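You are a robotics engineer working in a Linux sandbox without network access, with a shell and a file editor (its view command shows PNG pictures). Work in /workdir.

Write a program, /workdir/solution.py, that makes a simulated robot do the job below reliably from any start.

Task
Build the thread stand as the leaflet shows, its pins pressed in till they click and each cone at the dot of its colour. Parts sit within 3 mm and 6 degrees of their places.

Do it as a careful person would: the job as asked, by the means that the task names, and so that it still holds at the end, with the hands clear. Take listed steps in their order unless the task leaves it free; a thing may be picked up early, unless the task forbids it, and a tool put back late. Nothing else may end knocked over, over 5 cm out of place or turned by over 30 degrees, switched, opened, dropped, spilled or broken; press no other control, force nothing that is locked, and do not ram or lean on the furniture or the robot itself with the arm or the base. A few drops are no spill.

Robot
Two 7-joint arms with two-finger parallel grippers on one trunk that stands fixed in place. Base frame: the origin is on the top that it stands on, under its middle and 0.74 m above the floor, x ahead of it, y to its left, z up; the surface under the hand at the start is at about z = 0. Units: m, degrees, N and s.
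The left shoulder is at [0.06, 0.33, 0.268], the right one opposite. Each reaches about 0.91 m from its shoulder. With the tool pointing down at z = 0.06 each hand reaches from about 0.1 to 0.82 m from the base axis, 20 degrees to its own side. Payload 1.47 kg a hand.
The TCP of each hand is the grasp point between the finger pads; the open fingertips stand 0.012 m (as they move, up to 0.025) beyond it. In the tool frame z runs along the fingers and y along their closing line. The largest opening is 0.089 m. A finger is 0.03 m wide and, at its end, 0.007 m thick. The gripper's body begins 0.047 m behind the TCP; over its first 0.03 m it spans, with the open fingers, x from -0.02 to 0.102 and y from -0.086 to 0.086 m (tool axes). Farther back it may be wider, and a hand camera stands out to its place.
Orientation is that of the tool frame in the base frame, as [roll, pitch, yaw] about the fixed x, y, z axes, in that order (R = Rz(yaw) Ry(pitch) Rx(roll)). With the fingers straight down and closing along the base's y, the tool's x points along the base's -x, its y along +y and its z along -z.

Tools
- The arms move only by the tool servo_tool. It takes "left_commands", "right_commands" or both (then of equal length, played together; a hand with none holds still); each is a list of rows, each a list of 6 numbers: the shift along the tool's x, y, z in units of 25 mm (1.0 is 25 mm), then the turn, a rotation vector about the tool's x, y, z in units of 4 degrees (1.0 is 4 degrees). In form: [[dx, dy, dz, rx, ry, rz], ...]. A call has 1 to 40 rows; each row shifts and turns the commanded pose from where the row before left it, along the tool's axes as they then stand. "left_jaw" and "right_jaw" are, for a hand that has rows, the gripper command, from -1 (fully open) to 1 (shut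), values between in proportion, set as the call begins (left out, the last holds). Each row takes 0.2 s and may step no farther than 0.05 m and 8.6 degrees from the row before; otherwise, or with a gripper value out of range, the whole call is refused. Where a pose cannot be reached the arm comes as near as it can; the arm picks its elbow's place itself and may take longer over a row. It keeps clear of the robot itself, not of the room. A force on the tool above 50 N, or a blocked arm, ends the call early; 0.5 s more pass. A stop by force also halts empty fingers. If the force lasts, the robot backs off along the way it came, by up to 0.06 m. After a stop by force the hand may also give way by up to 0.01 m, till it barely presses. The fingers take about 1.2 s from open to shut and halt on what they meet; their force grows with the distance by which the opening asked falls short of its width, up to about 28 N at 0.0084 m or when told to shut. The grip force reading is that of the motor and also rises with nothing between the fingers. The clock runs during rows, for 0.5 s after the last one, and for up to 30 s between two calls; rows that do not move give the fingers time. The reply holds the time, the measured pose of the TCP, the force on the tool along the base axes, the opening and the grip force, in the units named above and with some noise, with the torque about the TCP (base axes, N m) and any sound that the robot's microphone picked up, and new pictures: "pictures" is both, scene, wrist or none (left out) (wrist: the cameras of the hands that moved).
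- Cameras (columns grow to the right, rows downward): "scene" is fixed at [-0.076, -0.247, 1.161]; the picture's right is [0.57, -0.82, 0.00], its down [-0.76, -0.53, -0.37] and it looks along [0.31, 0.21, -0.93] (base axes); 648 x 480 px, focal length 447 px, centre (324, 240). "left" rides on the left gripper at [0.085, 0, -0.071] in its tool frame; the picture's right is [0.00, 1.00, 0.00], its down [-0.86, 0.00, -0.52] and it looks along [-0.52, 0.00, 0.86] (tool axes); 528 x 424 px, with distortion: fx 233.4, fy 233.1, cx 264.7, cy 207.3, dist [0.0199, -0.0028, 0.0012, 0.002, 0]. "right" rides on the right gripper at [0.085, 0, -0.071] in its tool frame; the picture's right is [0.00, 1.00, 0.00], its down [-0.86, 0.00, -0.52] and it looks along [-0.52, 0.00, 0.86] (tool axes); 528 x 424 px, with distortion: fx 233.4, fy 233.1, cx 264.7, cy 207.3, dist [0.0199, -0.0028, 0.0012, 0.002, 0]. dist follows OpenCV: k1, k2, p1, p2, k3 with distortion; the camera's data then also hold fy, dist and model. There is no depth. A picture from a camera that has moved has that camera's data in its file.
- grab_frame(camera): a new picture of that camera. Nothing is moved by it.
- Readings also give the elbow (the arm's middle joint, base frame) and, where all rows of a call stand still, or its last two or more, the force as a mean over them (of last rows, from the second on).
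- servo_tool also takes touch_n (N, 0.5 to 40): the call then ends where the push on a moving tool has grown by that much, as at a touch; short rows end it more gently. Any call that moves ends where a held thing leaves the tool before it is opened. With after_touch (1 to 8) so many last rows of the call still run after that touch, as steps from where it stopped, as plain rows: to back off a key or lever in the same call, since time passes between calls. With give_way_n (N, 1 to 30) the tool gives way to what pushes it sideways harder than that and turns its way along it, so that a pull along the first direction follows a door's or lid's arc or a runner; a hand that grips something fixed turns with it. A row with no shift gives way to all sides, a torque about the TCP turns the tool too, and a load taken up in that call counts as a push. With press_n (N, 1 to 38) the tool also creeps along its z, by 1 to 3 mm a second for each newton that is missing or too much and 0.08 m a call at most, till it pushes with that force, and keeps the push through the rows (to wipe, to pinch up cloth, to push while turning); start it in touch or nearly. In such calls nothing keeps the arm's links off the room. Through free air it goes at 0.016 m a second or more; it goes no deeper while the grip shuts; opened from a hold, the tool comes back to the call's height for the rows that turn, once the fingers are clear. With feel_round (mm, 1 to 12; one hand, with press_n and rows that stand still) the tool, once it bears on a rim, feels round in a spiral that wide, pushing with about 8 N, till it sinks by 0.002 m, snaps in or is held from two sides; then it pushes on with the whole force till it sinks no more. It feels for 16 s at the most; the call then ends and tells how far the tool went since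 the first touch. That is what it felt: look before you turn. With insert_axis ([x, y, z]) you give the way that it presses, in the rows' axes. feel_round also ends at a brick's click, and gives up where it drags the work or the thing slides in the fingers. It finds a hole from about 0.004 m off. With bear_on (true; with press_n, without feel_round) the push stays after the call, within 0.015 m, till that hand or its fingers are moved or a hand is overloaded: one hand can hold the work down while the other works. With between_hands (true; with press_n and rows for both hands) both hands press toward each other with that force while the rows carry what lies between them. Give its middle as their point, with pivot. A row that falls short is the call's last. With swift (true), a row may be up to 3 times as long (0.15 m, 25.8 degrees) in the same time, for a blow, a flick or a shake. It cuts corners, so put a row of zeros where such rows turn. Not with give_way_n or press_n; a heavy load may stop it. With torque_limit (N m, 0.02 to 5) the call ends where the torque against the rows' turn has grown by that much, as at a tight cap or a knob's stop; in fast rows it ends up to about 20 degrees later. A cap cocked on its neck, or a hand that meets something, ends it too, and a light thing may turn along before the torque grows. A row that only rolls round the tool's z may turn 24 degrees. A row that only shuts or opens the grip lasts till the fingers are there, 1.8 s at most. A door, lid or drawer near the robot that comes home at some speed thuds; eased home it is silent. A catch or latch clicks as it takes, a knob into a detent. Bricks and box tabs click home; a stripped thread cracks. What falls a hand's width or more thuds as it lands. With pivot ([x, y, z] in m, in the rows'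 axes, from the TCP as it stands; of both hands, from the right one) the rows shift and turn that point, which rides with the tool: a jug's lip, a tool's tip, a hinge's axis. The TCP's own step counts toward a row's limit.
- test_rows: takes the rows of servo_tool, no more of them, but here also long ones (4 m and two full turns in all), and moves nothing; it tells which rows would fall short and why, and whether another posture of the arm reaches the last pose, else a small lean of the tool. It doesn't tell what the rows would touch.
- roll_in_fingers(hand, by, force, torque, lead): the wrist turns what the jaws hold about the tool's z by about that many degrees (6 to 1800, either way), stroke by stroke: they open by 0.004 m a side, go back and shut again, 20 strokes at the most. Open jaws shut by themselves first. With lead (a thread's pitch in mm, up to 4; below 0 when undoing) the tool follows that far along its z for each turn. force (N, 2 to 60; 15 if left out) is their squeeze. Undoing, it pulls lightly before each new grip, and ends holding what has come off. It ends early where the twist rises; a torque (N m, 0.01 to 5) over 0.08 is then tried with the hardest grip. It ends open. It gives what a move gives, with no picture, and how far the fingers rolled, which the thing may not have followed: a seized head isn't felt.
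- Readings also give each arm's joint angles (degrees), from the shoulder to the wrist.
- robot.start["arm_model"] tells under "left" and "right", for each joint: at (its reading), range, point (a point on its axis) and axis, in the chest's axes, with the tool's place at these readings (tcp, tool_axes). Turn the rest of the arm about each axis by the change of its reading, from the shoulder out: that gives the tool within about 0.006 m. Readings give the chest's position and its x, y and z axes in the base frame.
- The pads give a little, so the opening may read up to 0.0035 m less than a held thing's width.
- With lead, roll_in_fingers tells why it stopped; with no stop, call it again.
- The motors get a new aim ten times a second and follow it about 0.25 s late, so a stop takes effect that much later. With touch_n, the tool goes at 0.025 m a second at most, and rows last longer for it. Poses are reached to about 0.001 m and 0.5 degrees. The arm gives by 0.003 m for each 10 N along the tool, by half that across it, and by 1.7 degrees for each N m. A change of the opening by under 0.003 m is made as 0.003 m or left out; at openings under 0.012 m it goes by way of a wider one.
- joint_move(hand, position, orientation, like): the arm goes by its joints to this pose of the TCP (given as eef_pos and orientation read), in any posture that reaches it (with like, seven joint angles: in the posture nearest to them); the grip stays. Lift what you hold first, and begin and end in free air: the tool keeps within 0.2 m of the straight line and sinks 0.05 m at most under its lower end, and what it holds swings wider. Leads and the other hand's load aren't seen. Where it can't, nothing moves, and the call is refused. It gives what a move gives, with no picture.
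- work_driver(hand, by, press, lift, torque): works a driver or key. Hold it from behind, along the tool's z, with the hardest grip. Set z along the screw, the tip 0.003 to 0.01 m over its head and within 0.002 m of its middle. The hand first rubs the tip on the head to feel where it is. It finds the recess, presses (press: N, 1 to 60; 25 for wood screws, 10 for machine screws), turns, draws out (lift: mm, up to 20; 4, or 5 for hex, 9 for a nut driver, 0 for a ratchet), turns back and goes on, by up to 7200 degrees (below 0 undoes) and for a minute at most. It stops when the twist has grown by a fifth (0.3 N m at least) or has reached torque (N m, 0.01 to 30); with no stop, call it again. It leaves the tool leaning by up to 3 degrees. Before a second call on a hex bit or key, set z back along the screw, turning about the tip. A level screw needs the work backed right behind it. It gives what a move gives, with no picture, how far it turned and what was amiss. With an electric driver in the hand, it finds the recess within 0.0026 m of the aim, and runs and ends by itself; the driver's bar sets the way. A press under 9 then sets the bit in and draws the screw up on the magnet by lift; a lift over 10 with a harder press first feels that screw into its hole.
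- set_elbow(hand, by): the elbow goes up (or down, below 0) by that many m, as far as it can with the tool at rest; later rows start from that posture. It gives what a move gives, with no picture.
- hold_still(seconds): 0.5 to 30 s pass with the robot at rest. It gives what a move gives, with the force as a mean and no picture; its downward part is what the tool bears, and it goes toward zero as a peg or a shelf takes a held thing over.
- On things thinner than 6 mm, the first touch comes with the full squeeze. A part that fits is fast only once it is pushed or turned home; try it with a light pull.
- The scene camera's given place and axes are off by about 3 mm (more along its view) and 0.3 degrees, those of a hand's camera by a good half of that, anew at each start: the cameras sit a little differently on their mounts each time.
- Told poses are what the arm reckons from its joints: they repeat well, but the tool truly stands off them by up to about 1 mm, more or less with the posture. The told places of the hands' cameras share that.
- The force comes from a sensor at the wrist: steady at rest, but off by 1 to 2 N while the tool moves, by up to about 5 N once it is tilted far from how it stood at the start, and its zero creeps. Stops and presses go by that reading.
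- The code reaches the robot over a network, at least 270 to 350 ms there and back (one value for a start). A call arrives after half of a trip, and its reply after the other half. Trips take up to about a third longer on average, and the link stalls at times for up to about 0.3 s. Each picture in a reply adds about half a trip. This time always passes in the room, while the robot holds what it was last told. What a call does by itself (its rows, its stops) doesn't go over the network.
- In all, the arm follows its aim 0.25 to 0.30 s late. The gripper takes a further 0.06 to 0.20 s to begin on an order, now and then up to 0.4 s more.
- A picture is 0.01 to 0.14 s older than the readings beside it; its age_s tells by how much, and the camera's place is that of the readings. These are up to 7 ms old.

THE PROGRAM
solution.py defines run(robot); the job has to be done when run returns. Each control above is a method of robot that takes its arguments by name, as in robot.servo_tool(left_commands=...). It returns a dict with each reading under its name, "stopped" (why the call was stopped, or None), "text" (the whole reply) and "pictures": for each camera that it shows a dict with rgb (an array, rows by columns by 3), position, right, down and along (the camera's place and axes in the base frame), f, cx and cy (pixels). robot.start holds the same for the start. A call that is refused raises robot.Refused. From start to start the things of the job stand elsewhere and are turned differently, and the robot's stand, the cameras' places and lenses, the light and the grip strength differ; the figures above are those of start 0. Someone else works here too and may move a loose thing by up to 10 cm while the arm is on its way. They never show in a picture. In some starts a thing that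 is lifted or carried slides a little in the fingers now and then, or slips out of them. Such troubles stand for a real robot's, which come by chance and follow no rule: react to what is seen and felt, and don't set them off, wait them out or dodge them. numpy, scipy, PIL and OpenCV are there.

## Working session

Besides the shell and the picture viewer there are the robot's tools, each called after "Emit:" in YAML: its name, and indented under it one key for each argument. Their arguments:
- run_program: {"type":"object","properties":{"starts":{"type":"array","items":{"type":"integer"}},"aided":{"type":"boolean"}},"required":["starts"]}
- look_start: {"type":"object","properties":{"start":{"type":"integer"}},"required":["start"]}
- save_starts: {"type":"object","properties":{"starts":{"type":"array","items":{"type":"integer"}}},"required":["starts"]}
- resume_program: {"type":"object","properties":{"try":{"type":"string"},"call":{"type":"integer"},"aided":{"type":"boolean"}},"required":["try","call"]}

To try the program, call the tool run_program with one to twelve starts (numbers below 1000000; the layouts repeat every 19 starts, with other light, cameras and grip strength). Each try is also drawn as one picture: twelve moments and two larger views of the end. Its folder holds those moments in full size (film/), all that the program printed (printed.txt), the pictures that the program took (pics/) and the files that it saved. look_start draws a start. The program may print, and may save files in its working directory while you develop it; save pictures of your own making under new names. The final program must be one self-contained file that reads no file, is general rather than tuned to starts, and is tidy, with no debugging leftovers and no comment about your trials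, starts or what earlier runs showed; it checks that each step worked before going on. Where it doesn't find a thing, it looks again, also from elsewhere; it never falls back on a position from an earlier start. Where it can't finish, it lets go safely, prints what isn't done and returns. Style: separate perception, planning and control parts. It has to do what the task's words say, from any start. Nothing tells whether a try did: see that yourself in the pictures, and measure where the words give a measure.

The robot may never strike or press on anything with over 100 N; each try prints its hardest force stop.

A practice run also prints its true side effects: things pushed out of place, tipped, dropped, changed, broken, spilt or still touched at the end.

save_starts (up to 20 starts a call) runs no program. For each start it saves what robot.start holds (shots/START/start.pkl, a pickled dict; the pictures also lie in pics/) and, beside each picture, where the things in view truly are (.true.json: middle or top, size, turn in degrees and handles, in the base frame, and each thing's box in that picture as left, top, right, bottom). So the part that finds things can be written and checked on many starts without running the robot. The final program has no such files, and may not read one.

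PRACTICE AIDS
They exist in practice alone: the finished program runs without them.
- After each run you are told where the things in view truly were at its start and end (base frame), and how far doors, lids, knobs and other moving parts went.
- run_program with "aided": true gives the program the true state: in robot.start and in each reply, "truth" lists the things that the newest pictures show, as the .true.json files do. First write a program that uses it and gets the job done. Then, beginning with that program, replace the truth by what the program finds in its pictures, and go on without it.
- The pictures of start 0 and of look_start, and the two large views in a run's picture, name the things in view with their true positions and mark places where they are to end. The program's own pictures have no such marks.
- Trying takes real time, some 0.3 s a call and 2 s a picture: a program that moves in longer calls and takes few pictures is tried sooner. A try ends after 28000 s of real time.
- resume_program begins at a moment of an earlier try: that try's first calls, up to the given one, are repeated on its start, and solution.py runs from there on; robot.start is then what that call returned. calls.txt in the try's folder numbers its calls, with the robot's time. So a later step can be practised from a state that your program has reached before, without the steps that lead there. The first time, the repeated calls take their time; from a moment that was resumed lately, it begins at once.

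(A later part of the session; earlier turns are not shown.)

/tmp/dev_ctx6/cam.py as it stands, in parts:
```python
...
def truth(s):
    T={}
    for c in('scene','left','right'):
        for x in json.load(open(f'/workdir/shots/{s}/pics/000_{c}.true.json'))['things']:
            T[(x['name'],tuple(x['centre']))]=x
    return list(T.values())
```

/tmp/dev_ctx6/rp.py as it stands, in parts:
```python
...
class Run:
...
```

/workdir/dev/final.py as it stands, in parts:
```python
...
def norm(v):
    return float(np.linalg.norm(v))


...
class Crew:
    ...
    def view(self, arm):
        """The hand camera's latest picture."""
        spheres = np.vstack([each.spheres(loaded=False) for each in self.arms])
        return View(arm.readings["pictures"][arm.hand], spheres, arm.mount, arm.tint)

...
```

```bash
cd /workdir; head -qn1 runs/028_start1*/trace.txt | tr '\n' ' '; cat > dev/tf.sh <<'E'
cat /workdir/runs/$1/trace.txt | grep -v "sight_base\|begin \|post_watcher\|feel_to 20N\|close_on\| take " | sed 's/^   \. //; s/felt pad/pad/g; s/cone holder/holder/g; s/spool //g' | awk '{k=$0; sub(/^#[0-9]+ /,"",k); if(k!=p)print; p=k}' | cut -c1-${2:-150}
E
sh dev/tf.sh 028_start173 | awk '/pin 4: done/{f=1} f' | grep -v "feel_to 5N left -\?0\.[0-9] z 0.03" | head -120
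```

```text
MODE [5] MODE [4] MODE [5] MODE [4] MODE [4] MODE [4] MODE [4] MODE [4] MODE [4] MODE [4] MODE [4] MODE [5] pin 4: done
#159 sight pad/st [332.1 211.5  13.5] s0.97/42 d [-2.3  1.   0.5] up1.00 TRUE[-0.1 -1.5 -0.5] t0
#160 sight pad/st [332.2 211.2  14.4] s0.86/84 d [ 0.1 -0.3  1. ] up1.00 TRUE[-0.2 -1.2 -1.4] t0
#169 refit_held pad d[ 1.2  1.4 -0.5] r[0.  0.7 0. ] foot[-1.8  0.7  0.4] s0.74/107 TRUE[ 0.6 -1.2 -2.6] t1
#172 feel_to 5N left 10.6 z 0.1398 F[0.1, -0.5, 0.1] w0.0496
#175 feel_to 5N left 0.1 z 0.1293 F[0.2, -0.6, 1.0] w0.0496
#176 feel_to 5N left 8.2 z 0.0764 F[0.0, -0.4, 0.4] w0.0493
#177 feel_to 12N left 4.9 z 0.0731 F[-1.0, 2.0, 8.0] w0.0503
#180 sight_built pad 2v d[-0.4 -1.7 -3.8] tilt 1.9 s0.22/85 TRUE[ 1.8 -1.6 35. ] t79
pad 1: done
#188 sight pad/st [244.5 210.4  13.1] s0.97/41 d [-1.5 -0.1  0.1] up1.00 TRUE[-0.5 -0.4 -0.1] t0
#189 sight pad/st [244.6 210.2  13.6] s0.90/84 d [ 0.1 -0.2  0.5] up1.00 TRUE[-0.6 -0.2 -0.6] t0
#190 feel_to 5N left -1.1 z 0.0321 F[0.0, -0.5, 0.0] w0.0724
   REFUSED joint_move it found no way there; nothing moved
#200 refit_held pad d[0.  0.8 0.5] r[ 0.6 -0.5  0.2] foot[ 0.4 -0.7 -0.5] s0.76/112 TRUE[-0.7  0.7 -0.2] t1
#203 feel_to 5N left -0.1 z 0.1295 F[0.1, -0.4, 0.4] w0.05
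#204 feel_to 5N left -0.4 z 0.0682 F[0.3, -0.6, 0.7] w0.05
#207 sight_built pad 2v d[-0.3  0.3 -0.1] tilt 0.8 s0.86/80 TRUE[-0.9 -1.1  0. ] t0
pad 2: done
#220 sight pad/st [245.1 321.3  13.9] s0.94/42 d [-1.5  1.   0.7] up1.00 TRUE[-1.1 -1.3 -0.9] t0
#221 sight pad/st [244.9 321.4  13.9] s0.90/85 d [-0.2  0.1  0. ] up1.00 TRUE[-0.9 -1.4 -0.9] t0
#230 refit_held pad d[1.1 2.1 0.3] r[-0.1 -0.1  0. ] foot[ 0.2  2.4 -0.3] s0.79/112 TRUE[-1.3 -1.4 -0.9] t1
#233 feel_to 5N left -0.4 z 0.1300 F[0.2, -0.3, 0.5] w0.049
#234 feel_to 5N left -0.7 z 0.0687 F[0.2, -0.1, 0.4] w0.049
#237 sight_built pad 2v d[0.3 0.5 0.7] tilt 0.6 s0.74/85 TRUE[-2.1 -1.4  0. ] t0
pad 3: done
#244 sight pad/st [333.1 320.   13.3] s0.96/41 d [-1.4 -0.7  0.3] up1.00 TRUE[-1.1 -0.  -0.3] t0
#245 sight pad/st [333.2 320.1  13.6] s0.94/82 d [0.1 0.1 0.3] up1.00 TRUE[-1.2 -0.1 -0.6] t0
   REFUSED joint_move it found no way there; nothing moved
#258 refit_held pad d[-3.   0.2  0.8] r[ 0.4 -1.1  0. ] foot[-0.1  3.1 -0.7] s0.77/109 TRUE[-0.1 -2.2  0.9] t0
#261 feel_to 5N left -0.1 z 0.1313 F[0.1, -0.3, 0.2] w0.0493
#262 feel_to 5N left -0.4 z 0.0700 F[0.3, -0.2, 0.4] w0.0493
#265 sight_built pad 2v d[0.1 0.1 0.2] tilt 1.1 s0.85/80 TRUE[-0.2 -1.5  0. ] t0
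pad 4: done
#267 sight holder/st [419.1 164.2  29.6] s0.86/51 d [-2.1  0.   0.6] up1.00 TRUE[-0.1 -0.2 -0.6] t0
#268 sight holder/st [419.3 164.1  29.9] s0.73/102 d [ 0.2 -0.1  0.3] up1.00 TRUE[-0.3 -0.1 -0.9] t0
#269 feel_to 5N left -0.4 z 0.0505 F[0.1, -0.2, 0.4] w0.0507
#277 refit_held holder d[ 0.3  0.4 -1.4] r[ 0.1 -1.2  0. ] foot[-0.4  0.3  1.4] s0.54/136 TRUE[ 0.4  0.5 -1.8] t0
#280 feel_to 5N left 13.4 z 0.1589 F[0.1, -0.6, 0.6] w0.0343
#283 feel_to 5N left 13.2 z 0.1587 F[0.2, -0.5, 0.2] w0.0343
#286 feel_to 5N left 12.9 z 0.1584 F[0.5, -0.5, 0.6] w0.0343
#289 feel_to 5N left 12.6 z 0.1581 F[0.0, -0.5, 0.4] w0.0343
#292 feel_to 5N left 12.0 z 0.1575 F[0.2, -0.4, 0.3] w0.0343
#295 feel_to 5N left 11.9 z 0.1574 F[0.3, -0.5, 0.1] w0.0343
#298 feel_to 5N left 1.7 z 0.1472 F[0.5, 0.4, 3.4] w0.0343
#299 feel_to 5N left 79.6 z 0.1461 F[0.1, 0.2, 0.5] w0.0343
#300 feel_to 12N left 67.6 z 0.1341 F[-0.4, 2.3, 1.2] w0.0337
holder 1: it does not go all the way down
#312 refit_held holder d[ 0.1 -0.1  0.4] r[0.1 2.4 0. ] foot[ 0.9 -0.8 -0.3] s0.27/229 TRUE[-1.2  1.  -4. ] t59
#315 feel_to 5N left 19.6 z 0.1650 F[0.1, -0.4, 0.5] w0.0337
#318 feel_to 5N left 0.2 z 0.1457 F[-0.6, 0.4, 1.6] w0.0337
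#319 feel_to 5N left 13.1 z 0.0795 F[0.1, 0.2, 1.1] w0.0337
#320 feel_to 12N left 13.3 z 0.0796 F[0.2, -0.5, 0.5] w0.0337
#323 sight_built holder 2v d[-0.9  0.7  2.4] tilt 0.7 s0.21/102
holder 1: it has not stayed in its place
#328 sight_built holder 2v d[-0.4  0.5  0.3] tilt 3.7 s0.16/94
#332 spot holder/st [421.5 365.5  29.2] s0.87/143; holder/st [495.7 461.9  20. ] s0.86/73; holder/st [421.4 231.4  29. ] s0.85/142
#336 spot holder/st [421.5 365.5  29.2] s0.87/143; holder/st [495.7 461.9  20. ] s0.86/73; holder/st [421.4 231.4  29. ] s0.85/142; holder/ly [ 371.  
holder 1: neither hand can get at the holder
#340 sight_built holder 2v d[-1.9 -0.6 -1.1] tilt 1.2 s0.20/101
#344 spot holder/st [421.5 365.5  29.2] s0.87/143; holder/st [495.7 461.9  20. ] s0.86/73; holder/st [421.4 231.4  29. ] s0.85/142; holder/ly [ 371.  
#352 spot holder/st [421.5 365.5  29.2] s0.87/143; holder/st [495.7 461.9  20. ] s0.86/73; holder/st [421.4 231.4  29. ] s0.85/142; holder/ly [389.7 -
#356 sight holder/ly [ 390.9 -100.8   33.4] s0.26/52 d [ 1.2 -2.4  0.2] up-0.10 TRUE[-25.9 -25.2  -0.4] t97
holder 1: a holder is not where it was
#360 spot holder/st [421.5 365.5  29.2] s0.87/143; holder/st [495.7 461.9  20. ] s0.86/73; holder/st [421.4 231.4  29. ] s0.85/142; holder/ly [389.7 -
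#364 spot holder/st [421.5 365.5  29.2] s0.87/143; holder/st [495.7 461.9  20. ] s0.86/73; holder/st [421.4 231.4  29. ] s0.85/142; holder/up [212.   
#366 sight holder/up [211.5  46.   42.2] s0.13/20 d [-0.5  0.9  0. ] up-0.97
holder 1: a holder is not where it was
#371 spot holder/st [421.5 365.5  29.2] s0.87/143; holder/st [495.7 461.9  20. ] s0.86/73; holder/st [421.4 231.4  29. ] s0.85/142; holder/ly [ 366.7 
holder 1: neither hand can get at the holder
#376 sight_built holder 2v d[-0.6  1.8 -1.5] tilt 5.1 s0.21/102
#380 spot holder/st [421.5 365.5  29.2] s0.87/143; holder/st [495.7 461.9  20. ] s0.86/73; holder/st [421.4 231.4  29. ] s0.85/142; holder/up [199.2  
#382 sight holder/up [196.   10.6  42.2] s0.33/27 d [-3.3  3.2 -0.2] up-0.97
holder 1: a holder is not where it was
#387 spot holder/st [421.5 365.5  29.2] s0.87/143; holder/st [495.7 461.9  20. ] s0.86/73; holder/st [421.4 231.4  29. ] s0.85/142; holder/up [199.2  
#395 spot holder/st [420.  231.9  29.1] s0.92/51; holder/st [421.5 365.5  29.2] s0.87/143; holder/st [495.7 461.9  20. ] s0.86/73; holder/up [199.2   
#414 spot holder/st [420.  231.9  29.1] s0.92/51; holder/st [419.9 365.4  29.3] s0.89/74; holder/st [495.7 461.9  20. ] s0.86/73; holder/ly [199.5  66
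#417 sight holder/ly [195.6  70.4  33.3] s0.50/18 d [-3.9  4.3  0.1] up-0.09
#418 feel_to 5N left 0.2 z 0.0437 F[0.2, 0.5, 0.6] w0.0
#419 feel_to 5N left -0.1 z 0.0435 F[0.1, 0.6, 0.4] w0.0
#420 feel_to 5N left 0.3 z 0.0434 F[0.1, 0.7, 0.2] w0.0
#421 shove holder/ly [195.6  70.4  33.3] s0.00/30
#426 spot holder/st [420.  231.9  29.1] s0.92/51; holder/st [419.9 365.4  29.3] s0.89/74; holder/st [495.7 461.9  20. ] s0.86/73; holder/ly [195.6  70
#434 spot holder/st [420.  231.9  29.1] s0.92/51; holder/st [419.9 365.4  29.3] s0.89/74; holder/st [495.7 461.9  20. ] s0.86/73; holder/ly [226.1 144
#436 sight holder/ly [227.7 148.1  25. ] s0.18/52 d [ 1.6  3.3 -0. ] up-0.10
holder 1: a holder is not where it was
#440 spot holder/st [419.7 231.6  29.1] s0.92/51; holder/st [419.9 365.4  29.3] s0.89/74; holder/st [495.7 461.9  20. ] s0.86/73; holder/ly [226.1 144
#444 spot holder/st [419.7 231.6  29.1] s0.92/51; holder/st [419.9 365.4  29.3] s0.89/74; holder/st [495.7 461.9  20. ] s0.86/73; holder/ly [226.2 144
#446 sight holder/ly [227.1 148.1  25. ] s0.15/52 d [0.9 3.9 0. ] up-0.10
holder 1: a holder is not where it was
#450 spot holder/st [419.7 231.6  29.1] s0.92/51; holder/st [419.9 365.4  29.3] s0.89/74; holder/st [495.7 461.9  20. ] s0.86/73; holder/ly [193.8  63
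#452 sight holder/ly [195.8  65.3  33. ] s0.73/18 d [2.  2.3 0. ] up0.07
#453 feel_to 5N left 1.2 z 0.0446 F[0.0, -0.2, 0.3] w0.0
#454 feel_to 5N left -0.1 z 0.0440 F[0.0, 0.1, 0.2] w0.0
#455 feel_to 5N left -1.0 z 0.0442 F[0.2, -0.2, 0.1] w0.0
#456 shove holder/ly [195.8  65.3  33. ] s0.00/37
#460 spot holder/st [419.7 231.6  29.1] s0.92/51; holder/st [419.9 365.4  29.3] s0.89/74; holder/st [495.7 461.9  20. ] s0.86/73; holder/ly [195.8  65
#465 spot holder/st [419.7 231.6  29.1] s0.92/51; holder/st [419.9 365.4  29.3] s0.89/74; holder/st [495.7 461.9  20. ] s0.86/73; holder/ly [221. 142.
#467 sight holder/ly [219.1 141.9  25.1] s0.11/51 d [-1.9 -0.1  0.1] up-0.10
holder 1: a holder is not where it was
Giving up: 10 attempts at the holder 1 have failed. Not done: holder 1, holder 2, holder 3, holder 4, cone 1, cone 2, cone 3, cone 4, mast, guide.
```

```bash
cd /workdir; sh dev/tf.sh 028_start174 190 | awk '/pin 3: done/{f=1} f' | head -60
```

```text
pin 3: done
pin 4: neither hand can get at the pin
#216 spot pin/ly [489.7 206.4   4.5] s0.00/100
#220 confirm 2v hint pin/ly [489.7 196.4   9. ] s1.00/0 -> pin/ly [482.2 206.    5.7] s0.62/97
pin 4: neither hand can get at the pin
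#224 spot pin/ly [482.2 206.    5.7] s0.00/97
#229 confirm 2v hint pin/ly [498.8 389.4   9. ] s1.00/0 -> no
#231 confirm 3v hint pin/ly [498.8 389.4   9. ] s1.00/0 -> no
#234 confirm 4v hint pin/ly [498.8 389.4   9. ] s1.00/0 -> no
#239 confirm 2v hint pin/ly [471.  151.4   9. ] s0.90/0 -> pin/ly [488.3 201.6   4.5] s0.63/76
pin 4: neither hand can get at the pin
#243 spot pin/ly [488.3 201.6   4.5] s0.00/76
#248 confirm 2v hint pin/ly [496.9 112.    9. ] s0.70/0 -> no
#251 confirm 3v hint pin/ly [496.9 112.    9. ] s0.70/0 -> no
#254 confirm 4v hint pin/ly [496.9 112.    9. ] s0.70/0 -> no
#258 spot pin/ly [488.3 201.6   4.5] s0.00/76
#262 confirm 2v hint pin/ly [471.8 140.    9. ] s0.86/0 -> no
#264 confirm 3v hint pin/ly [471.8 140.    9. ] s0.86/0 -> no
#266 confirm 4v hint pin/ly [471.8 140.    9. ] s0.86/0 -> no
#271 spot pin/ly [488.3 201.6   4.5] s0.00/76
#277 confirm 2v hint pin/ly [494.4 346.1   9. ] s0.68/0 -> no
#279 confirm 3v hint pin/ly [494.4 346.1   9. ] s0.68/0 -> no
#281 confirm 4v hint pin/ly [494.4 346.1   9. ] s0.68/0 -> no
#287 confirm 2v hint pin/ly [494.5 306.1   9. ] s0.65/0 -> no
#289 confirm 3v hint pin/ly [494.5 306.1   9. ] s0.65/0 -> no
#292 confirm 4v hint pin/ly [494.5 306.1   9. ] s0.65/0 -> no
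#296 spot pin/ly [488.3 201.6   4.5] s0.00/76
#380 confirm 2v hint pin/ly [493.8 424.    9. ] s0.88/0 -> no
#382 confirm 3v hint pin/ly [493.8 424.    9. ] s0.88/0 -> no
#385 confirm 4v hint pin/ly [493.8 424.    9. ] s0.88/0 -> no
#402 confirm 2v hint pin/ly [ 370.5 -586.2    9. ] s0.80/0 -> no
#404 confirm 3v hint pin/ly [ 370.5 -586.2    9. ] s0.80/0 -> no
#406 confirm 4v hint pin/ly [ 370.5 -586.2    9. ] s0.80/0 -> no
#410 confirm 2v hint pin/ly [ 318.4 -585.9    9. ] s0.69/0 -> no
#412 confirm 3v hint pin/ly [ 318.4 -585.9    9. ] s0.69/0 -> no
#414 confirm 4v hint pin/ly [ 318.4 -585.9    9. ] s0.69/0 -> no
#422 confirm 2v hint pin/ly [ 264.6 -585.3    9. ] s0.82/0 -> no
#424 confirm 3v hint pin/ly [ 264.6 -585.3    9. ] s0.82/0 -> no
#426 confirm 4v hint pin/ly [ 264.6 -585.3    9. ] s0.82/0 -> no
#430 confirm 2v hint pin/ly [ 219.1 -585.     9. ] s0.72/0 -> no
#432 confirm 3v hint pin/ly [ 219.1 -585.     9. ] s0.72/0 -> no
#434 confirm 4v hint pin/ly [ 219.1 -585.     9. ] s0.72/0 -> no
#448 confirm 2v hint pin/ly [ 310. -123.    9.] s0.67/0 -> no
#450 confirm 3v hint pin/ly [ 310. -123.    9.] s0.67/0 -> no
#452 confirm 4v hint pin/ly [ 310. -123.    9.] s0.67/0 -> no
#457 confirm 2v hint pin/ly [494.5 106.2   9. ] s0.50/0 -> no
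#459 confirm 3v hint pin/ly [494.5 106.2   9. ] s0.50/0 -> no
#462 confirm 4v hint pin/ly [494.5 106.2   9. ] s0.50/0 -> no
#467 confirm 2v hint pin/ly [489.4  65.2   9. ] s0.43/0 -> no
#469 confirm 3v hint pin/ly [489.4  65.2   9. ] s0.43/0 -> no
#471 confirm 4v hint pin/ly [489.4  65.2   9. ] s0.43/0 -> no
#476 confirm 2v hint pin/ly [281.7 -15.7   9. ] s0.39/0 -> no
#478 confirm 3v hint pin/ly [281.7 -15.7   9. ] s0.39/0 -> no
#480 confirm 4v hint pin/ly [281.7 -15.7   9. ] s0.39/0 -> no
#484 confirm 2v hint pin/ly [268.3 -62.2   9. ] s0.37/0 -> no
#486 confirm 3v hint pin/ly [268.3 -62.2   9. ] s0.37/0 -> no
#488 confirm 4v hint pin/ly [268.3 -62.2   9. ] s0.37/0 -> no
#496 confirm 2v hint pin/ly [257.3  -6.5   9. ] s0.40/0 -> no
#498 confirm 3v hint pin/ly [257.3  -6.5   9. ] s0.40/0 -> no
#500 confirm 4v hint pin/ly [257.3  -6.5   9. ] s0.40/0 -> no
```

```bash
cd /workdir; awk '/pin 4: done/{f=1} f' runs/028_start173/trace.txt | head -24 | cut -c1-170; grep -n "sight_base" runs/028_start173/trace.txt | head -30 | cut -c1-90 | tail -22; python3 dev/pics.py 028_start173 165 181 4 0.8; cat dev/pics.py
```

```text
spool pin 4: done
   . #158 begin left cost 0.3 q[-34. -31.  10.  25.   6.  56. 122.]
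   . #159 sight felt pad/st [332.1 211.5  13.5] s0.97/42 d [-2.3  1.   0.5] up1.00 TRUE[-0.1 -1.5 -0.5] t0
   . #160 sight felt pad/st [332.2 211.2  14.4] s0.86/84 d [ 0.1 -0.3  1. ] up1.00 TRUE[-0.2 -1.2 -1.4] t0
   . #161 feel_to 5N left 0.8 z 0.0348 F[-0.1, -0.4, 0.3] w0.0724
   . #161 take felt pad/st [331.9 211.6  14.1] s0.67/42 d [-0.2  0.4 -0.3]
   . #162 close_on left w0.0496 g2.8 lean 0 hold [0. 0. 4.] play 0.018
   . #164 begin left cost 0.8 q[-54.  25.  -3.  88.   1.  63.  93.]
   . #165 sight_base [ 1.  -0.3 -0.2] s0.87/87
   . #167 sight_base [ 0.2 -0.  -0.1] s0.86/86
   . #168 sight_base [-0.1 -0.2 -0.4] s0.88/81
   . #169 sight_base [-0.   0.3 -0.2] s0.87/77
   . #169 refit_held felt pad d[ 1.2  1.4 -0.5] r[0.  0.7 0. ] foot[-1.8  0.7  0.4] s0.74/107 TRUE[ 0.6 -1.2 -2.6] t1
   . #172 feel_to 5N left 10.6 z 0.1398 F[0.1, -0.5, 0.1] w0.0496
   . #175 feel_to 5N left 0.1 z 0.1293 F[0.2, -0.6, 1.0] w0.0496
   . #176 feel_to 5N left 8.2 z 0.0764 F[0.0, -0.4, 0.4] w0.0493
   . #177 feel_to 12N left 4.9 z 0.0731 F[-1.0, 2.0, 8.0] w0.0503
   . #180 sight_base [ 0.1 -0.2 -0. ] s0.80/170
   . #180 sight_built felt pad 2v d[-0.4 -1.7 -3.8] tilt 1.9 s0.22/85 TRUE[ 1.8 -1.6 35. ] t79
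felt pad 1: done
   . #187 begin left cost 2.4 q[-111.  -37.   55.   34. -146.  -62.   90.]
   . #188 sight felt pad/st [244.5 210.4  13.1] s0.97/41 d [-1.5 -0.1  0.1] up1.00 TRUE[-0.5 -0.4 -0.1] t0
   . #189 sight felt pad/st [244.6 210.2  13.6] s0.90/84 d [ 0.1 -0.2  0.5] up1.00 TRUE[-0.6 -0.2 -0.6] t0
   . #190 feel_to 5N left -1.1 z 0.0321 F[0.0, -0.5, 0.0] w0.0724
58:   . #91 sight_base [ 0.4  0.2 -0.6] s0.89/95
60:   . #94 sight_base [-0.1  0.2  0.1] s0.86/90
61:   . #95 sight_base [-0.8  1.3 -1.1] s0.85/139
62:   . #96 sight_base [ 0.1 -0.4  0.2] s0.85/90
63:   . #97 sight_base [-0.9  1.7 -1.2] s0.85/138
64:   . #98 sight_base [ 0.   0.1 -0. ] s0.83/86
65:   . #99 sight_base [-0.8  1.6 -1.2] s0.84/138
69:   . #106 sight_base [-0.1  0.2  0. ] s0.85/204
79:   . #116 sight_base [-0.1  1.  -0.3] s0.91/151
81:   . #120 sight_base [ 0.1 -0.1  0.4] s0.87/138
82:   . #121 sight_base [-0.9  0.5 -1.2] s0.79/164
83:   . #122 sight_base [ 0.1 -0.3  0.3] s0.86/135
84:   . #123 sight_base [-1.1  0.6 -1.2] s0.80/162
85:   . #124 sight_base [0.  0.1 0.7] s0.85/123
86:   . #125 sight_base [-1.1  0.5 -1.2] s0.78/162
90:   . #132 sight_base [-0.2  0.2  0.1] s0.86/225
100:   . #141 sight_base [-0.8  0.4 -1.1] s0.94/85
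102:   . #144 sight_base [-0.  -0.5 -1.2] s0.89/56
103:   . #145 sight_base [-0.3  0.6 -1.1] s0.77/141
104:   . #146 sight_base [-0.2 -0.2 -0.8] s0.89/55
105:   . #147 sight_base [-0.1  0.7 -0.9] s0.77/139
106:   . #148 sight_base [ 0.2  0.  -0.9] s0.85/52
167_left [0.473, 0.287, 0.241]; 168_left [0.471, 0.288, 0.199]; 169_left [0.471, 0.287, 0.143]; 174_left [0.104, 0.061, 0.279]; 177_left [0.104, 0.06, 0.203]; 178_right [0.403, 0.016, 0.158]; 179_left [0.105, 0.06, 0.19]; 180_right [0.403, 0.016, 0.158]; 181_left [0.105, 0.06, 0.177]; import sys, json
from PIL import Image, ImageDraw
d='/workdir/runs/'+sys.argv[1]+'/pics/'
import glob,os
lo,hi=int(sys.argv[2]),int(sys.argv[3])
names=[os.path.basename(f)[:-4] for f in sorted(glob.glob(d+'*.png')) if lo<=int(os.path.basename(f)[:3])<=hi]
cols=int(sys.argv[4]) if len(sys.argv)>4 else 4
sc=float(sys.argv[5]) if len(sys.argv)>5 else 0.75
W,H=int(528*sc),int(424*sc)
im=Image.new('RGB',(W*cols,H*((len(names)+cols-1)//cols)))
for i,n in enumerate(names):
    p=Image.open(d+n+'.png').convert('RGB').resize((W,H)); ImageDraw.Draw(p).text((5,5),n,fill=(255,255,0))
    im.paste(p,((i%cols)*W,(i//cols)*H))
    j=json.load(open(d+n+'.json')); print(n,[round(x,3) for x in j['position']],end='; ')
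im.save('/workdir/view/a.png')
```

View /workdir/view/a.png

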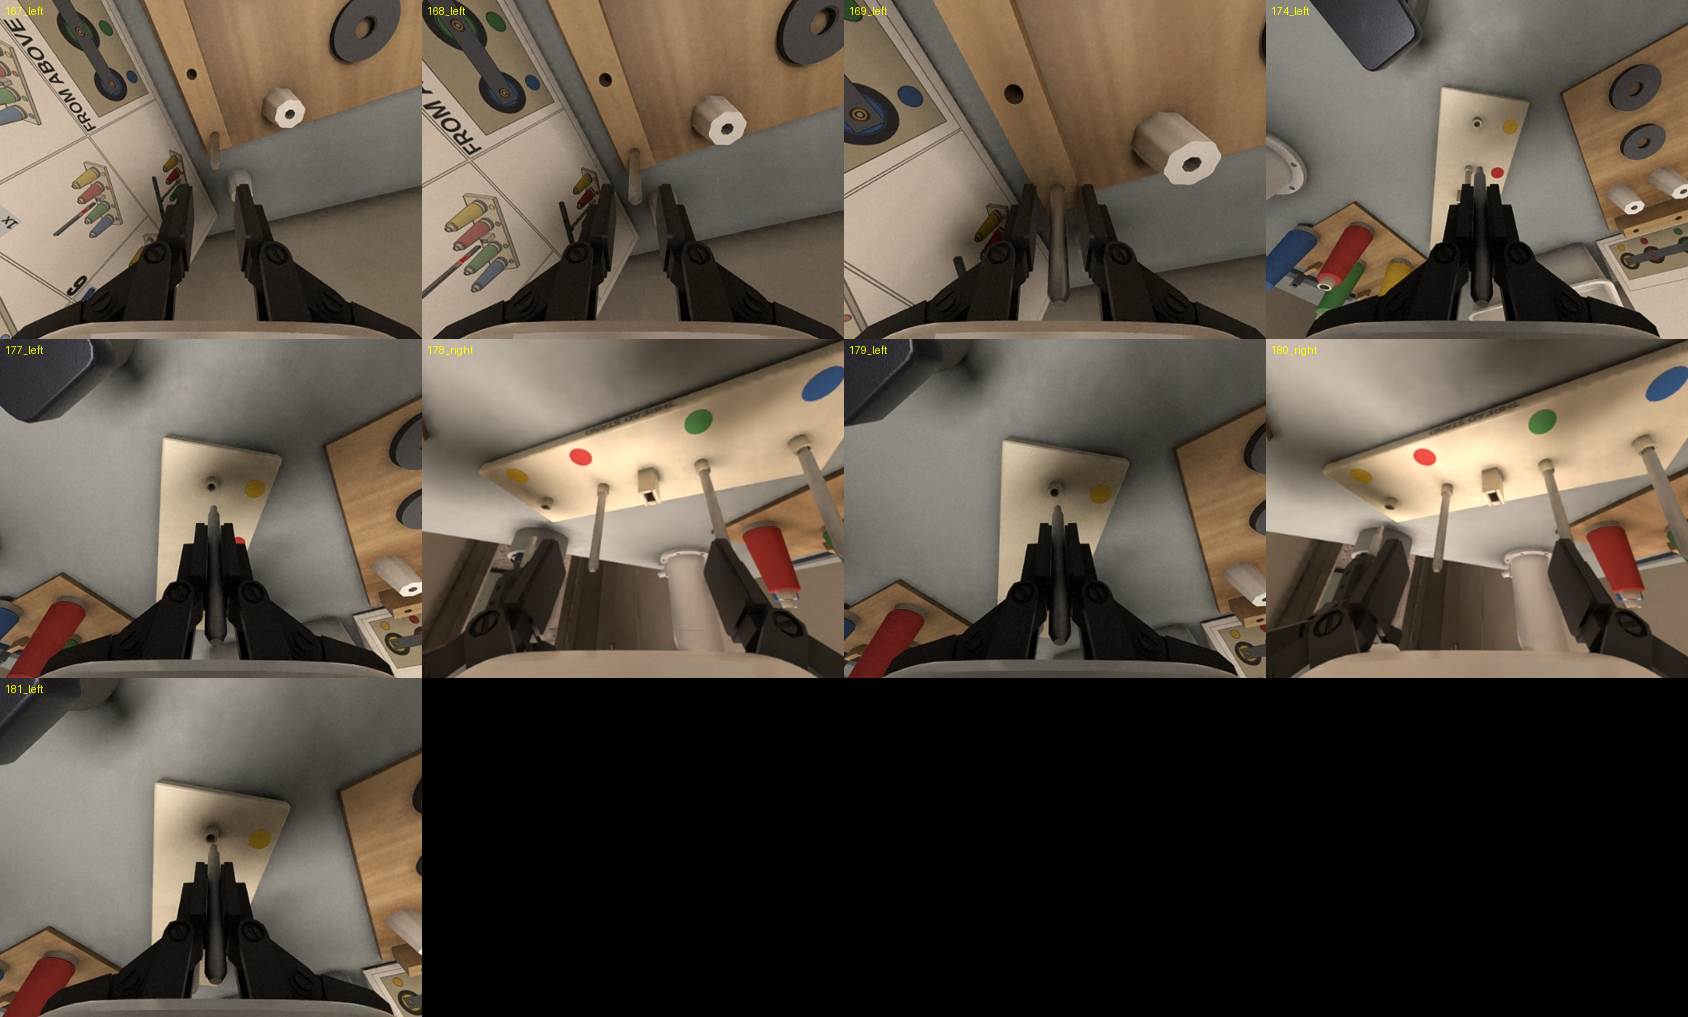

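```bash
cd /workdir; cat dev/rp.py | head -60; dev/py <<'E'
r=Run('028_start173')
for i in range(163,181):
    n,k,rep=r.log[i]
    if isinstance(rep,dict): print(i,n,np.array(rep['left_eef_pos'])*1e3,np.array(rep['left_orientation']),rep['left_force'],rep['left_opening'],rep['stopped'])
E
```

```text
"""offline helpers: from rp import *"""
import sys,pickle,time,json,glob,os,re; sys.path.insert(0,'/workdir/dev')
import final
from final import *
from mont import mont,lab
np.set_printoptions(suppress=True,linewidth=170,precision=2)
class Run:
    class Refused(Exception): pass
    def __init__(s,name):
        s.dir=glob.glob(f'/workdir/runs/{name}*')[0] if not os.path.isdir(f'/workdir/runs/{name}') else f'/workdir/runs/{name}'
        s.log=pickle.load(open(s.dir+'/log.pkl','rb')); s.i=0; s.stop=10**9
        files=sorted(glob.glob(s.dir+'/pics/*.png'),key=lambda f:int(os.path.basename(f).split('_')[0])); s.files={}
        for cam in ('left','right','scene'):
            F=[f for f in files if f.endswith(cam+'.png')]
            N=[i for i,(n,k,r) in enumerate(s.log) if isinstance(r,dict) and cam in r['pictures']]
            s.files.update({(i,cam):f for i,f in zip(N,F)})
        s.start=s.reply(0); s.text=open(s.dir+('/trace.txt' if os.path.exists(s.dir+'/trace.txt') else '/printed.txt')).read()
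        s.mounts={}
        for n,p,r in re.findall(r'#(\d+) fit_mount \d views \[([^\]]*)\] \[([^\]]*)\]',s.text):
            s.mounts[list(s.log[int(n)][2]['pictures'])[0]]=Pose(np.array(p.split(),float)/1e3,rot_of(np.array(r.split(),float)/1e3))
    def reply(s,i):
        r=dict(s.log[i][2]); r['pictures']={c:dict(p,rgb=cv2.imread(s.files[i,c])[...,::-1]) for c,p in r['pictures'].items()}; return r
    def shots(s,a=0,b=10**9): return [i for (i,c) in sorted(s.files) if a<=i<=b and c!='scene']
    def crew(s,i):
        class R: start=s.reply(i)
        return Crew(R,Scene())
    def view(s,i,cam=None):
        c=s.crew(i); P=c.arms[0].readings['pictures']; cam=cam or list(P)[0]
        a=c.arms[cam=="right"]; a.mount=s.mounts.get(cam); return c.view(a)
    def truth(s,i):
        T=s.log[i][2].get('truth') or []
        return T.get('things',T) if isinstance(T,dict) else T
    def _next(s,n,k):
        s.i+=1
        if s.i>s.stop or s.i>=len(s.log): raise StopIteration
        assert s.log[s.i][0]==n,(s.i,n,s.log[s.i][0])
        if isinstance(s.log[s.i][2],str): raise s.Refused(s.log[s.i][2])
        return s.reply(s.i)
    def servo_tool(s,**k): return s._next('servo_tool',k)
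    def joint_move(s,**k): return s._next('joint_move',k)
    def builder(s,stop):
        """replay up to call `stop`; returns the Builder"""
        s.i=0; s.stop=stop; B=[]; init=Builder.__init__
        def i2(b,r): init(b,r); B.append(b)
        Builder.__init__=i2
        import io,contextlib
        try:
            with contextlib.redirect_stdout(io.StringIO()): run(s)
        except StopIteration: pass
        except RuntimeError: pass
        Builder.__init__=init
        return B[0]
def show(v,items=(),c=None,r=(100,90),sc=3,gam=0.75):
    c=v.project(items[0][1].p if c is None else c) if (items or c is not None) else vec(264,212)
    c=np.clip(c,r,np.array([v.width,v.height])-r).astype(int); o=c-r
    im=cv2.resize(v.rgb[o[1]:o[1]+2*r[1],o[0]:o[0]+2*r[0],::-1],None,fx=sc,fy=sc,interpolation=cv2.INTER_CUBIC)
    im=np.ascontiguousarray((255*(np.clip(im,0,255)/255)**gam).astype(np.uint8))
    for ol,pose,col in items:
        P,_,_,vis=ol.seen_from(pose.inv()@v.pose.p); W=pose@P; vis=vis&v.shows(W)
        for uv in v.project(W[vis]): cv2.circle(im,tuple((((uv-o+0.5)*sc-0.5)*8).round().astype(int).tolist()),8,col,-1,cv2.LINE_AA,3)
163 servo_tool [331.7 211.9 174.7] [-179.8   -0.6 -149.9] [0.3, -0.3, 0.0] 0.0496 None
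164 joint_move [ 383.3 -159.3  177.7] [-180.     0.  -150.7] [-0.1, -0.5, 0.2] 0.0496 None
165 servo_tool [ 382.5 -160.2  177.8] [ 180.     0.1 -150.8] [-0.1, -0.2, 0.3] 0.0496 None
166 servo_tool [ 381.9 -159.2  177.5] [ 180.     0.1 -150.8] [0.2, -0.2, 0.2] 0.0496 None
167 servo_tool [ 382.  -159.2  177.5] [ 180.     0.1 -150.8] [0.2, -0.5, 0.3] 0.0496 None
168 servo_tool [ 381.6 -159.2  164.5] [ 180.     0.1 -150.8] [-0.1, -0.5, 0.3] 0.0496 None
169 servo_tool [ 381.4 -159.3  151.7] [ 180.     0.1 -150.8] [0.1, -0.2, 0.3] 0.0496 None
170 servo_tool [ 383.1 -160.5  150.5] [ 179.8    0.5 -150.8] [0.3, -0.2, 0.1] 0.0496 None
171 servo_tool [ 382.7 -159.9  143.5] [-179.9    0.7 -150.8] [0.1, -0.4, 0.0] 0.0496 None
172 servo_tool [ 383.2 -160.1  139.8] [-179.9    0.7 -150.8] [0.1, -0.5, 0.1] 0.0496 stopped in row 5 (left hand): the force on the tool changed by as much as was asked; the commanded pose now lies on the row's line, as far along as the tool got
173 servo_tool [ 383.1 -159.8  146.4] [-179.9    0.7 -150.8] [0.1, -0.6, 0.2] 0.0496 None
174 servo_tool [ 381.5 -158.9  145.6] [-179.8    0.7 -150.8] [0.1, -0.3, 0.1] 0.0496 None
175 servo_tool [ 381.5 -158.4  129.3] [ 180.     0.7 -150.8] [0.2, -0.6, 1.0] 0.0496 None
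176 servo_tool [ 383.  -158.8   76.4] [ 180.     0.7 -150.8] [0.0, -0.4, 0.4] 0.0493 stopped in row 13 (left hand): the force on the tool changed by as much as was asked; the commanded pose now lies on the row's line, as far along as the tool got
177 servo_tool [ 383.7 -160.5   73.1] [-179.9    0.8 -150.7] [-1.0, 2.0, 8.0] 0.0503 None
178 servo_tool [ 383.6 -160.4   72.7] [-179.9    0.7 -150.7] [0.1, -0.5, 0.3] 0.0724 None
179 servo_tool [ 381.8 -160.4  128.9] [-179.9    0.7 -150.8] [0.2, -0.4, 0.2] 0.0724 None
180 servo_tool [ 382.8 -160.5  175. ] [-179.9    0.7 -150.8] [0.1, -0.3, 0.1] 0.0724 None
```

```bash
cd /workdir; dev/py <<'E'
r=Run('028_start173')
for i in (165,167,169,179,180):
    for t in r.truth(i):
        if t['name'] in('felt pad','spool pin','thread stand base') and norm(np.array(t['centre'][:2])-[.383,-.159])<.15: print(i,t['name'],t['centre'],t['tilt'],t['yaw'])
ims=[]
for i in (167,168,169,179,180):
    v=r.view(i); ims.append(cv2.resize(np.ascontiguousarray(v.rgb[60:330,130:400,::-1]),None,fx=2,fy=2,interpolation=cv2.INTER_CUBIC))
ims.append(ims[0]*0)
cv2.imwrite('view/a.png',np.vstack([np.hstack(ims[:3]),np.hstack(ims[3:])]))
E
grep -n "def feel_to" -A22 dev/p5_control.py
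```

```text
165 thread stand base [0.282, -0.069, 0.024] 0 139.0
165 felt pad [0.381, -0.161, 0.156] 1 -91.0
167 thread stand base [0.282, -0.069, 0.024] 0 139.0
167 felt pad [0.381, -0.16, 0.156] 1 -91.0
169 thread stand base [0.282, -0.069, 0.024] 0 139.0
169 felt pad [0.38, -0.16, 0.13] 1 -91.0
179 thread stand base [0.282, -0.069, 0.024] 0 139.0
179 felt pad [0.383, -0.161, 0.056] 79 -67.0
180 thread stand base [0.282, -0.069, 0.024] 0 139.0
180 felt pad [0.383, -0.161, 0.056] 79 -67.0
103:    def feel_to(self, target, force, step=0.005, **options):
104-        """Moves until the hand meets something; returns how much of the way is left."""
105-        way = unit(target.p - self.aim.p)
106-        self.servo(target, step, touch_n=force, **options)
107-        return float((target.p - self.pose.p) @ way)
108-
109-    def feel_round(self, reach, force):
110-        """Feels for a hole below the held part and pushes the part into it; tells whether it was found."""
111-        down, height = (self.pose.R.T @ -EZ).tolist(), self.pose.p[2]
112-        stopped = self.servo(self.aim, wait=2, press_n=force, feel_round=reach, insert_axis=down)["stopped"]
113-        self.aim = self.pose
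114-        return self.heard_click or "sank" in (stopped or "") or height - self.pose.p[2] > 0.004
115-
116-    def holds_fast(self):
117-        """Whether the held part withstands a light pull."""
118-        return self.feel_to(self.aim.raised(0.03), 7, 0.003) > 0.015
119-
120-    def close(self, kind, width):
121-        """Shuts the fingers on a part, but only lightly on felt; tells whether they hold it."""
122-        for _ in range(2):
123-            if not self.servo(self.aim, opening=width - 0.006 if kind is PAD else 0.0, wait=2)["stopped"]:
124-                break
125-        return self.grips(width) and 0.75 * width - 0.002 < self.opening < width + 0.008[ WARN:0@0.436] global loadsave.cpp:1063 imwrite_ Unsupported depth image for selected encoder is fallbacked to CV_8U.
```

View /workdir/view/a.png

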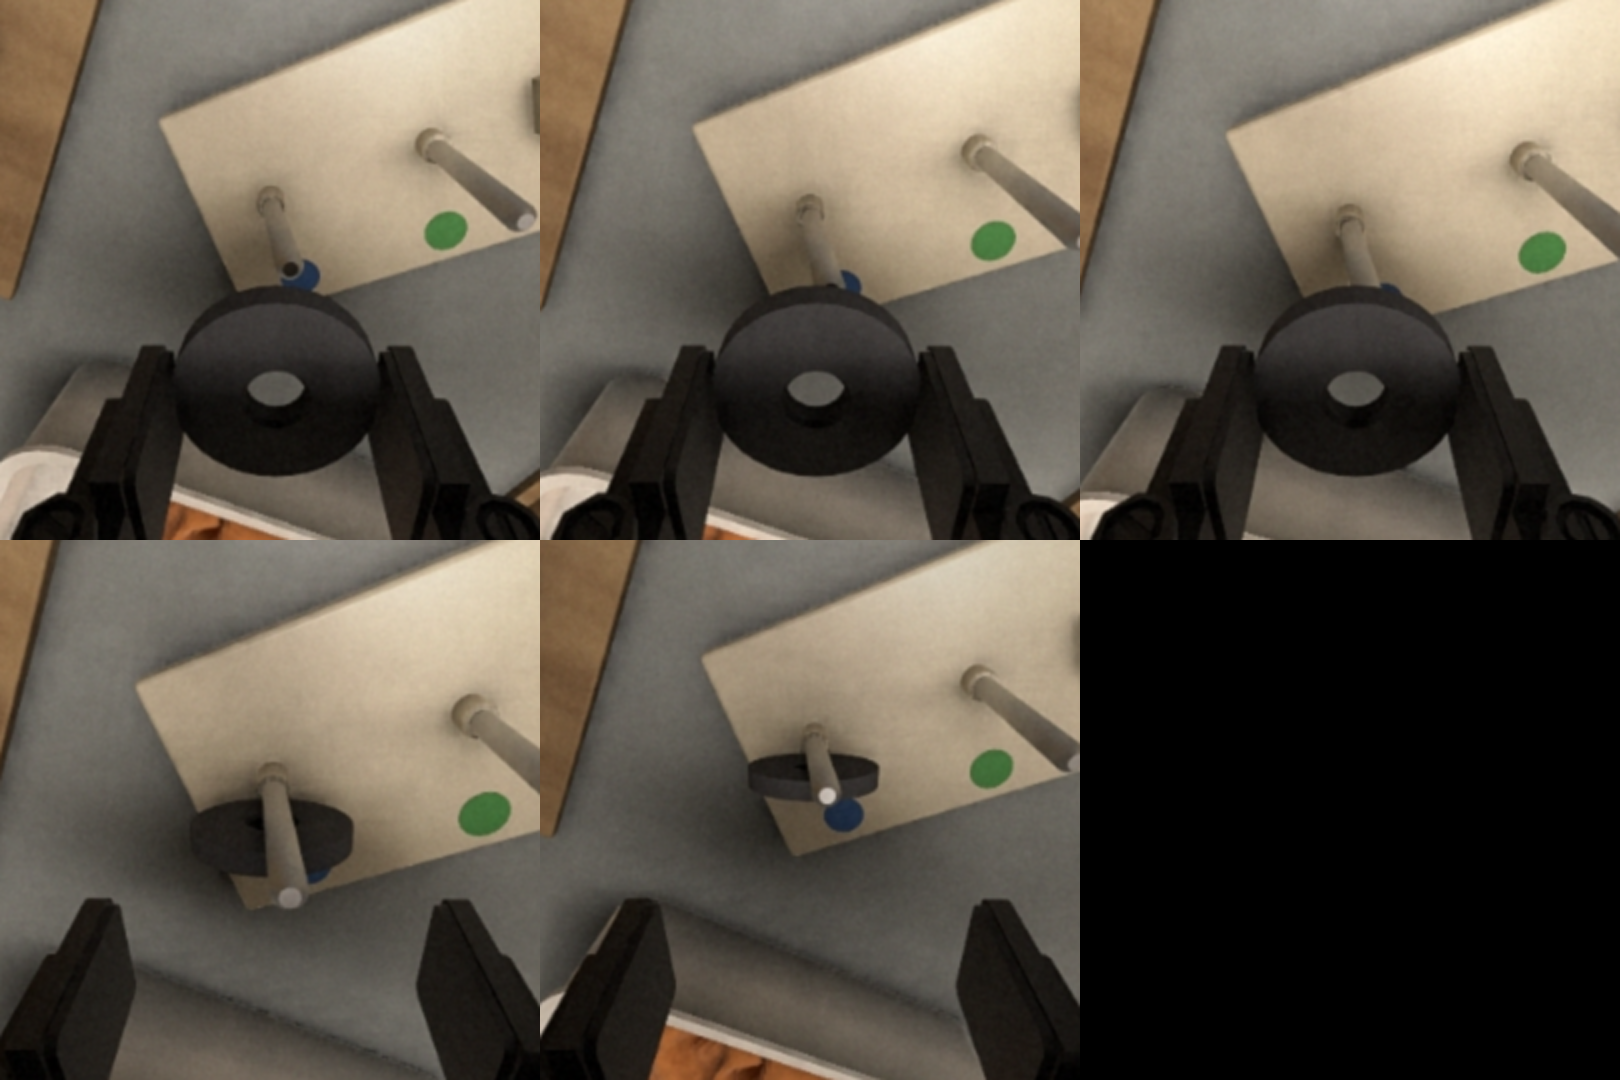

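```bash
cd /workdir; sh dev/tf.sh 028_start173 170 | awk '/pin 2: done/{exit} 1' | tail -32; dev/py <<'E'
import glob
for d in sorted(glob.glob('/workdir/runs/02[78]_*')):
    r=Run(os.path.basename(d)); 
    last={}
    for i,(n,k,rep) in enumerate(r.log):
        if not isinstance(rep,dict): continue
        for t in r.truth(i):
            if t['name']=='spool pin' and abs(t['centre'][2]-.0655)<.002: last.setdefault((round(t['centre'][0],2),round(t['centre'][1],2)),[]).append(t['tilt'])
    print(d[-8:],[ (len(v),sorted(set(v))) for v in last.values() if len(v)>2])
E
```

```text
#15 fit_mount 4 views [0.  0.7 3.7] [ 0.4 -4.5  0.8] s0.96 base [279.3 -72.9   0.3]
#26 fit_mount 4 views [ 0.2 -1.5  0.1] [ 1.9 -1.7 -0.6] s0.90 base [280.3 -72.4  -0.6]
#32 adjust_board pin board [366.6 265.4   0. ]
#32 spot pad/st [334.5 320.8  13. ] s0.93/121; pad/st [246.6 320.3  13.2] s0.92/85; pad/st [334.4 210.5  13. ] s0.91/116; pad/st [246.  210.5  13. ] s0.91/93
#32 spot holder/st [421.5 365.5  29.2] s0.87/143; holder/st [495.7 461.9  20. ] s0.86/73; holder/st [421.4 231.4  29. ] s0.85/142; holder/st [421.3 164.2  29. ] s0.82/143
#38 adjust_board cone board [ 359.8 -401.7    0. ]
#38 spot cone/st [ 256.9 -313.6   64. ] s0.83/83; cone/st [ 330.6 -418.4   64. ] s0.82/248; cone/st [ 206.2 -422.6   64. ] s0.81/249; cone/st [ 390.7 -327.9   64. ] s0.79
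#38 spot guide/up [ 303.4 -590.5   13.5] s0.79/209
#40 sight pin/in [500.  165.3  57.5] s0.84/32 d [-1.4  0.7 -0. ] up1.00
#41 sight pin/in [499.9 165.5  57.5] s0.84/64 d [-0.1  0.1  0. ] up1.00
#42 feel_to 5N left -0.4 z 0.0726 F[0.2, -0.3, 0.1] w0.0269
#56 refit_held pin d[ 0.4  0.9 -0.1] r[-0.4  0.1  0. ] foot[-0.7  1.2  0.1] s0.78/127
#59 feel_to 5N left 11.8 z 0.0904 F[0.0, -0.3, 0.6] w0.0088
#60 feel_round the left tool went since the first touch: [-0.0062, -0.0001, -0.0075]
#61 feel_to 7N left 29.7 z 0.0833 F[-0.9, 0.2, 1.2] w0.0088
#64 sight_built pin 2v d[2.4 1.9 5.4] tilt 1.0 s0.66/102
pin 1: done
#66 sight pin/in [500.2 232.2  57.5] s0.89/32 d [-1.3  0.5 -0. ] up1.00
#67 sight pin/in [500.1 232.2  57.5] s0.87/64 d [-0.1  0.   0.1] up1.00
#68 feel_to 5N left 0.1 z 0.0731 F[0.1, -0.2, 0.2] w0.0269
INJECT #70 lift pin [499.6 232.4 122.1]
pin 2: the pin has slipped out of the left hand
#80 spot pin/in [501.6 298.7  57.5] s1.00/0; pin/in [501.8 365.7  57.5] s1.00/0; pin/in [500.2 232.5  57.5] s0.89/64
#82 sight pin/in [499.5 232.5  57.4] s0.83/32 d [-0.7 -0.  -0.1] up1.00
#83 sight pin/in [499.2 232.9  57.4] s0.84/64 d [-0.3  0.4 -0.1] up1.00
#84 feel_to 5N left -0.2 z 0.0727 F[-0.1, -0.3, 0.2] w0.0269
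#88 feel_to 5N left 11.6 z 0.0806 F[0.2, 0.1, 0.6] w0.0088
#89 gauge hold [ 0.   0.  51.6]
#99 refit_held pin d[0.7 1.1 0.1] r[-0.8  0.4  0. ] foot[-0.7  1.9 -0. ] s0.75/141
#102 feel_to 5N left 11.4 z 0.0901 F[0.0, -0.2, -0.4] w0.0088
#103 feel_round the left tool went since the first touch: [-0.001, -0.001, -0.006] | heard: snap | stopped in row 3 (left hand): it sank and bears again, or is held from
#106 sight_built pin 2v d[-0.6  0.3  0.5] tilt 0.6 s0.77/106
start160 [(127, [0, 1]), (156, [0, 1]), (493, [1, 2])]
start161 [(289, [0, 1]), (430, [1, 2, 3])]
start162 [(680, [1]), (151, [1])]
start163 [(95, [0]), (161, [0, 1]), (568, [0, 1, 2])]
start164 [(76, [0, 1]), (329, [0, 1, 2]), (242, [0, 1]), (35, [0, 1])]
start165 [(586, [1, 2]), (85, [0, 1])]
start166 [(392, [0, 1]), (260, [0, 1])]
start167 [(411, [0, 1, 2])]
start168 [(472, [0, 1])]
start169 [(386, [0, 1, 2])]
start170 [(79, [0, 1]), (439, [0, 1, 2]), (168, [1, 2])]
start171 [(285, [0, 1]), (176, [0])]
start172 [(376, [0, 1])]
start173 [(315, [0, 1]), (61, [0])]
start174 [(375, [3, 4])]
start175 [(263, [1]), (92, [1, 2])]
start176 [(6, [2]), (364, [0, 1, 2]), (109, [1]), (6, [1])]
start177 [(257, [0, 1]), (464, [0, 1, 2])]
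```

```bash
cd /workdir; python3 - <<'E'
import glob,re
tot=0; 
lat=[]
for f in sorted(glob.glob('runs/0[12][0-9]_*/trace.txt')):
    if int(f[5:8])<18: continue
    L=open(f).read().splitlines(); seg=[]
    for l in L:
        seg.append(l)
        if re.match(r'spool pin \d: ',l):
            s='\n'.join(seg)
            if l.endswith('done'): tot+=1
            m=re.findall(r'first touch: \[([^\]]*)\]',s)
            for x in m:
                v=[float(a) for a in x.split(',')]; lat.append(((v[0]**2+v[1]**2)**.5,v[2],'snap' in s or 'click' in s))
            if 'feel_to 7N' in s or (l.endswith('done') and 'snap' not in s and 'click' not in s):
                print(f[5:-10],l); print('\n'.join('    '+x[5:150] for x in seg if re.search('feel_to (?!20N)|feel_round|sight_built',x))[-900:])
            seg=[]
        if l.startswith('felt pad'): break
import numpy as np
lat=np.array(lat); print(tot,len(lat),np.percentile(lat[:,0],[50,75,90,95,99,100]),np.percentile(lat[:,1],[0,5,50,95,100]))
print(lat[lat[:,0]>.004].round(4).tolist())
E
```

```text
020_start111 spool pin 4: done

028_start173 spool pin 1: done
    #42 feel_to 5N left -0.4 z 0.0726 F[0.2, -0.3, 0.1] w0.0269
    #59 feel_to 5N left 11.8 z 0.0904 F[0.0, -0.3, 0.6] w0.0088
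    #60 feel_round the left tool went since the first touch: [-0.0062, -0.0001, -0.0075]
    #61 feel_to 7N left 29.7 z 0.0833 F[-0.9, 0.2, 1.2] w0.0088
    #64 sight_built spool pin 2v d[2.4 1.9 5.4] tilt 1.0 s0.66/102
366 127 [0.0008544  0.00192224 0.00314869 0.00349685 0.00532654 0.00620081] [-0.0094  -0.00858 -0.0053  -0.0042  -0.0011 ]
[[0.0055, -0.0055, 1.0], [0.0049, -0.0056, 1.0], [0.0062, -0.0075, 0.0]]
```

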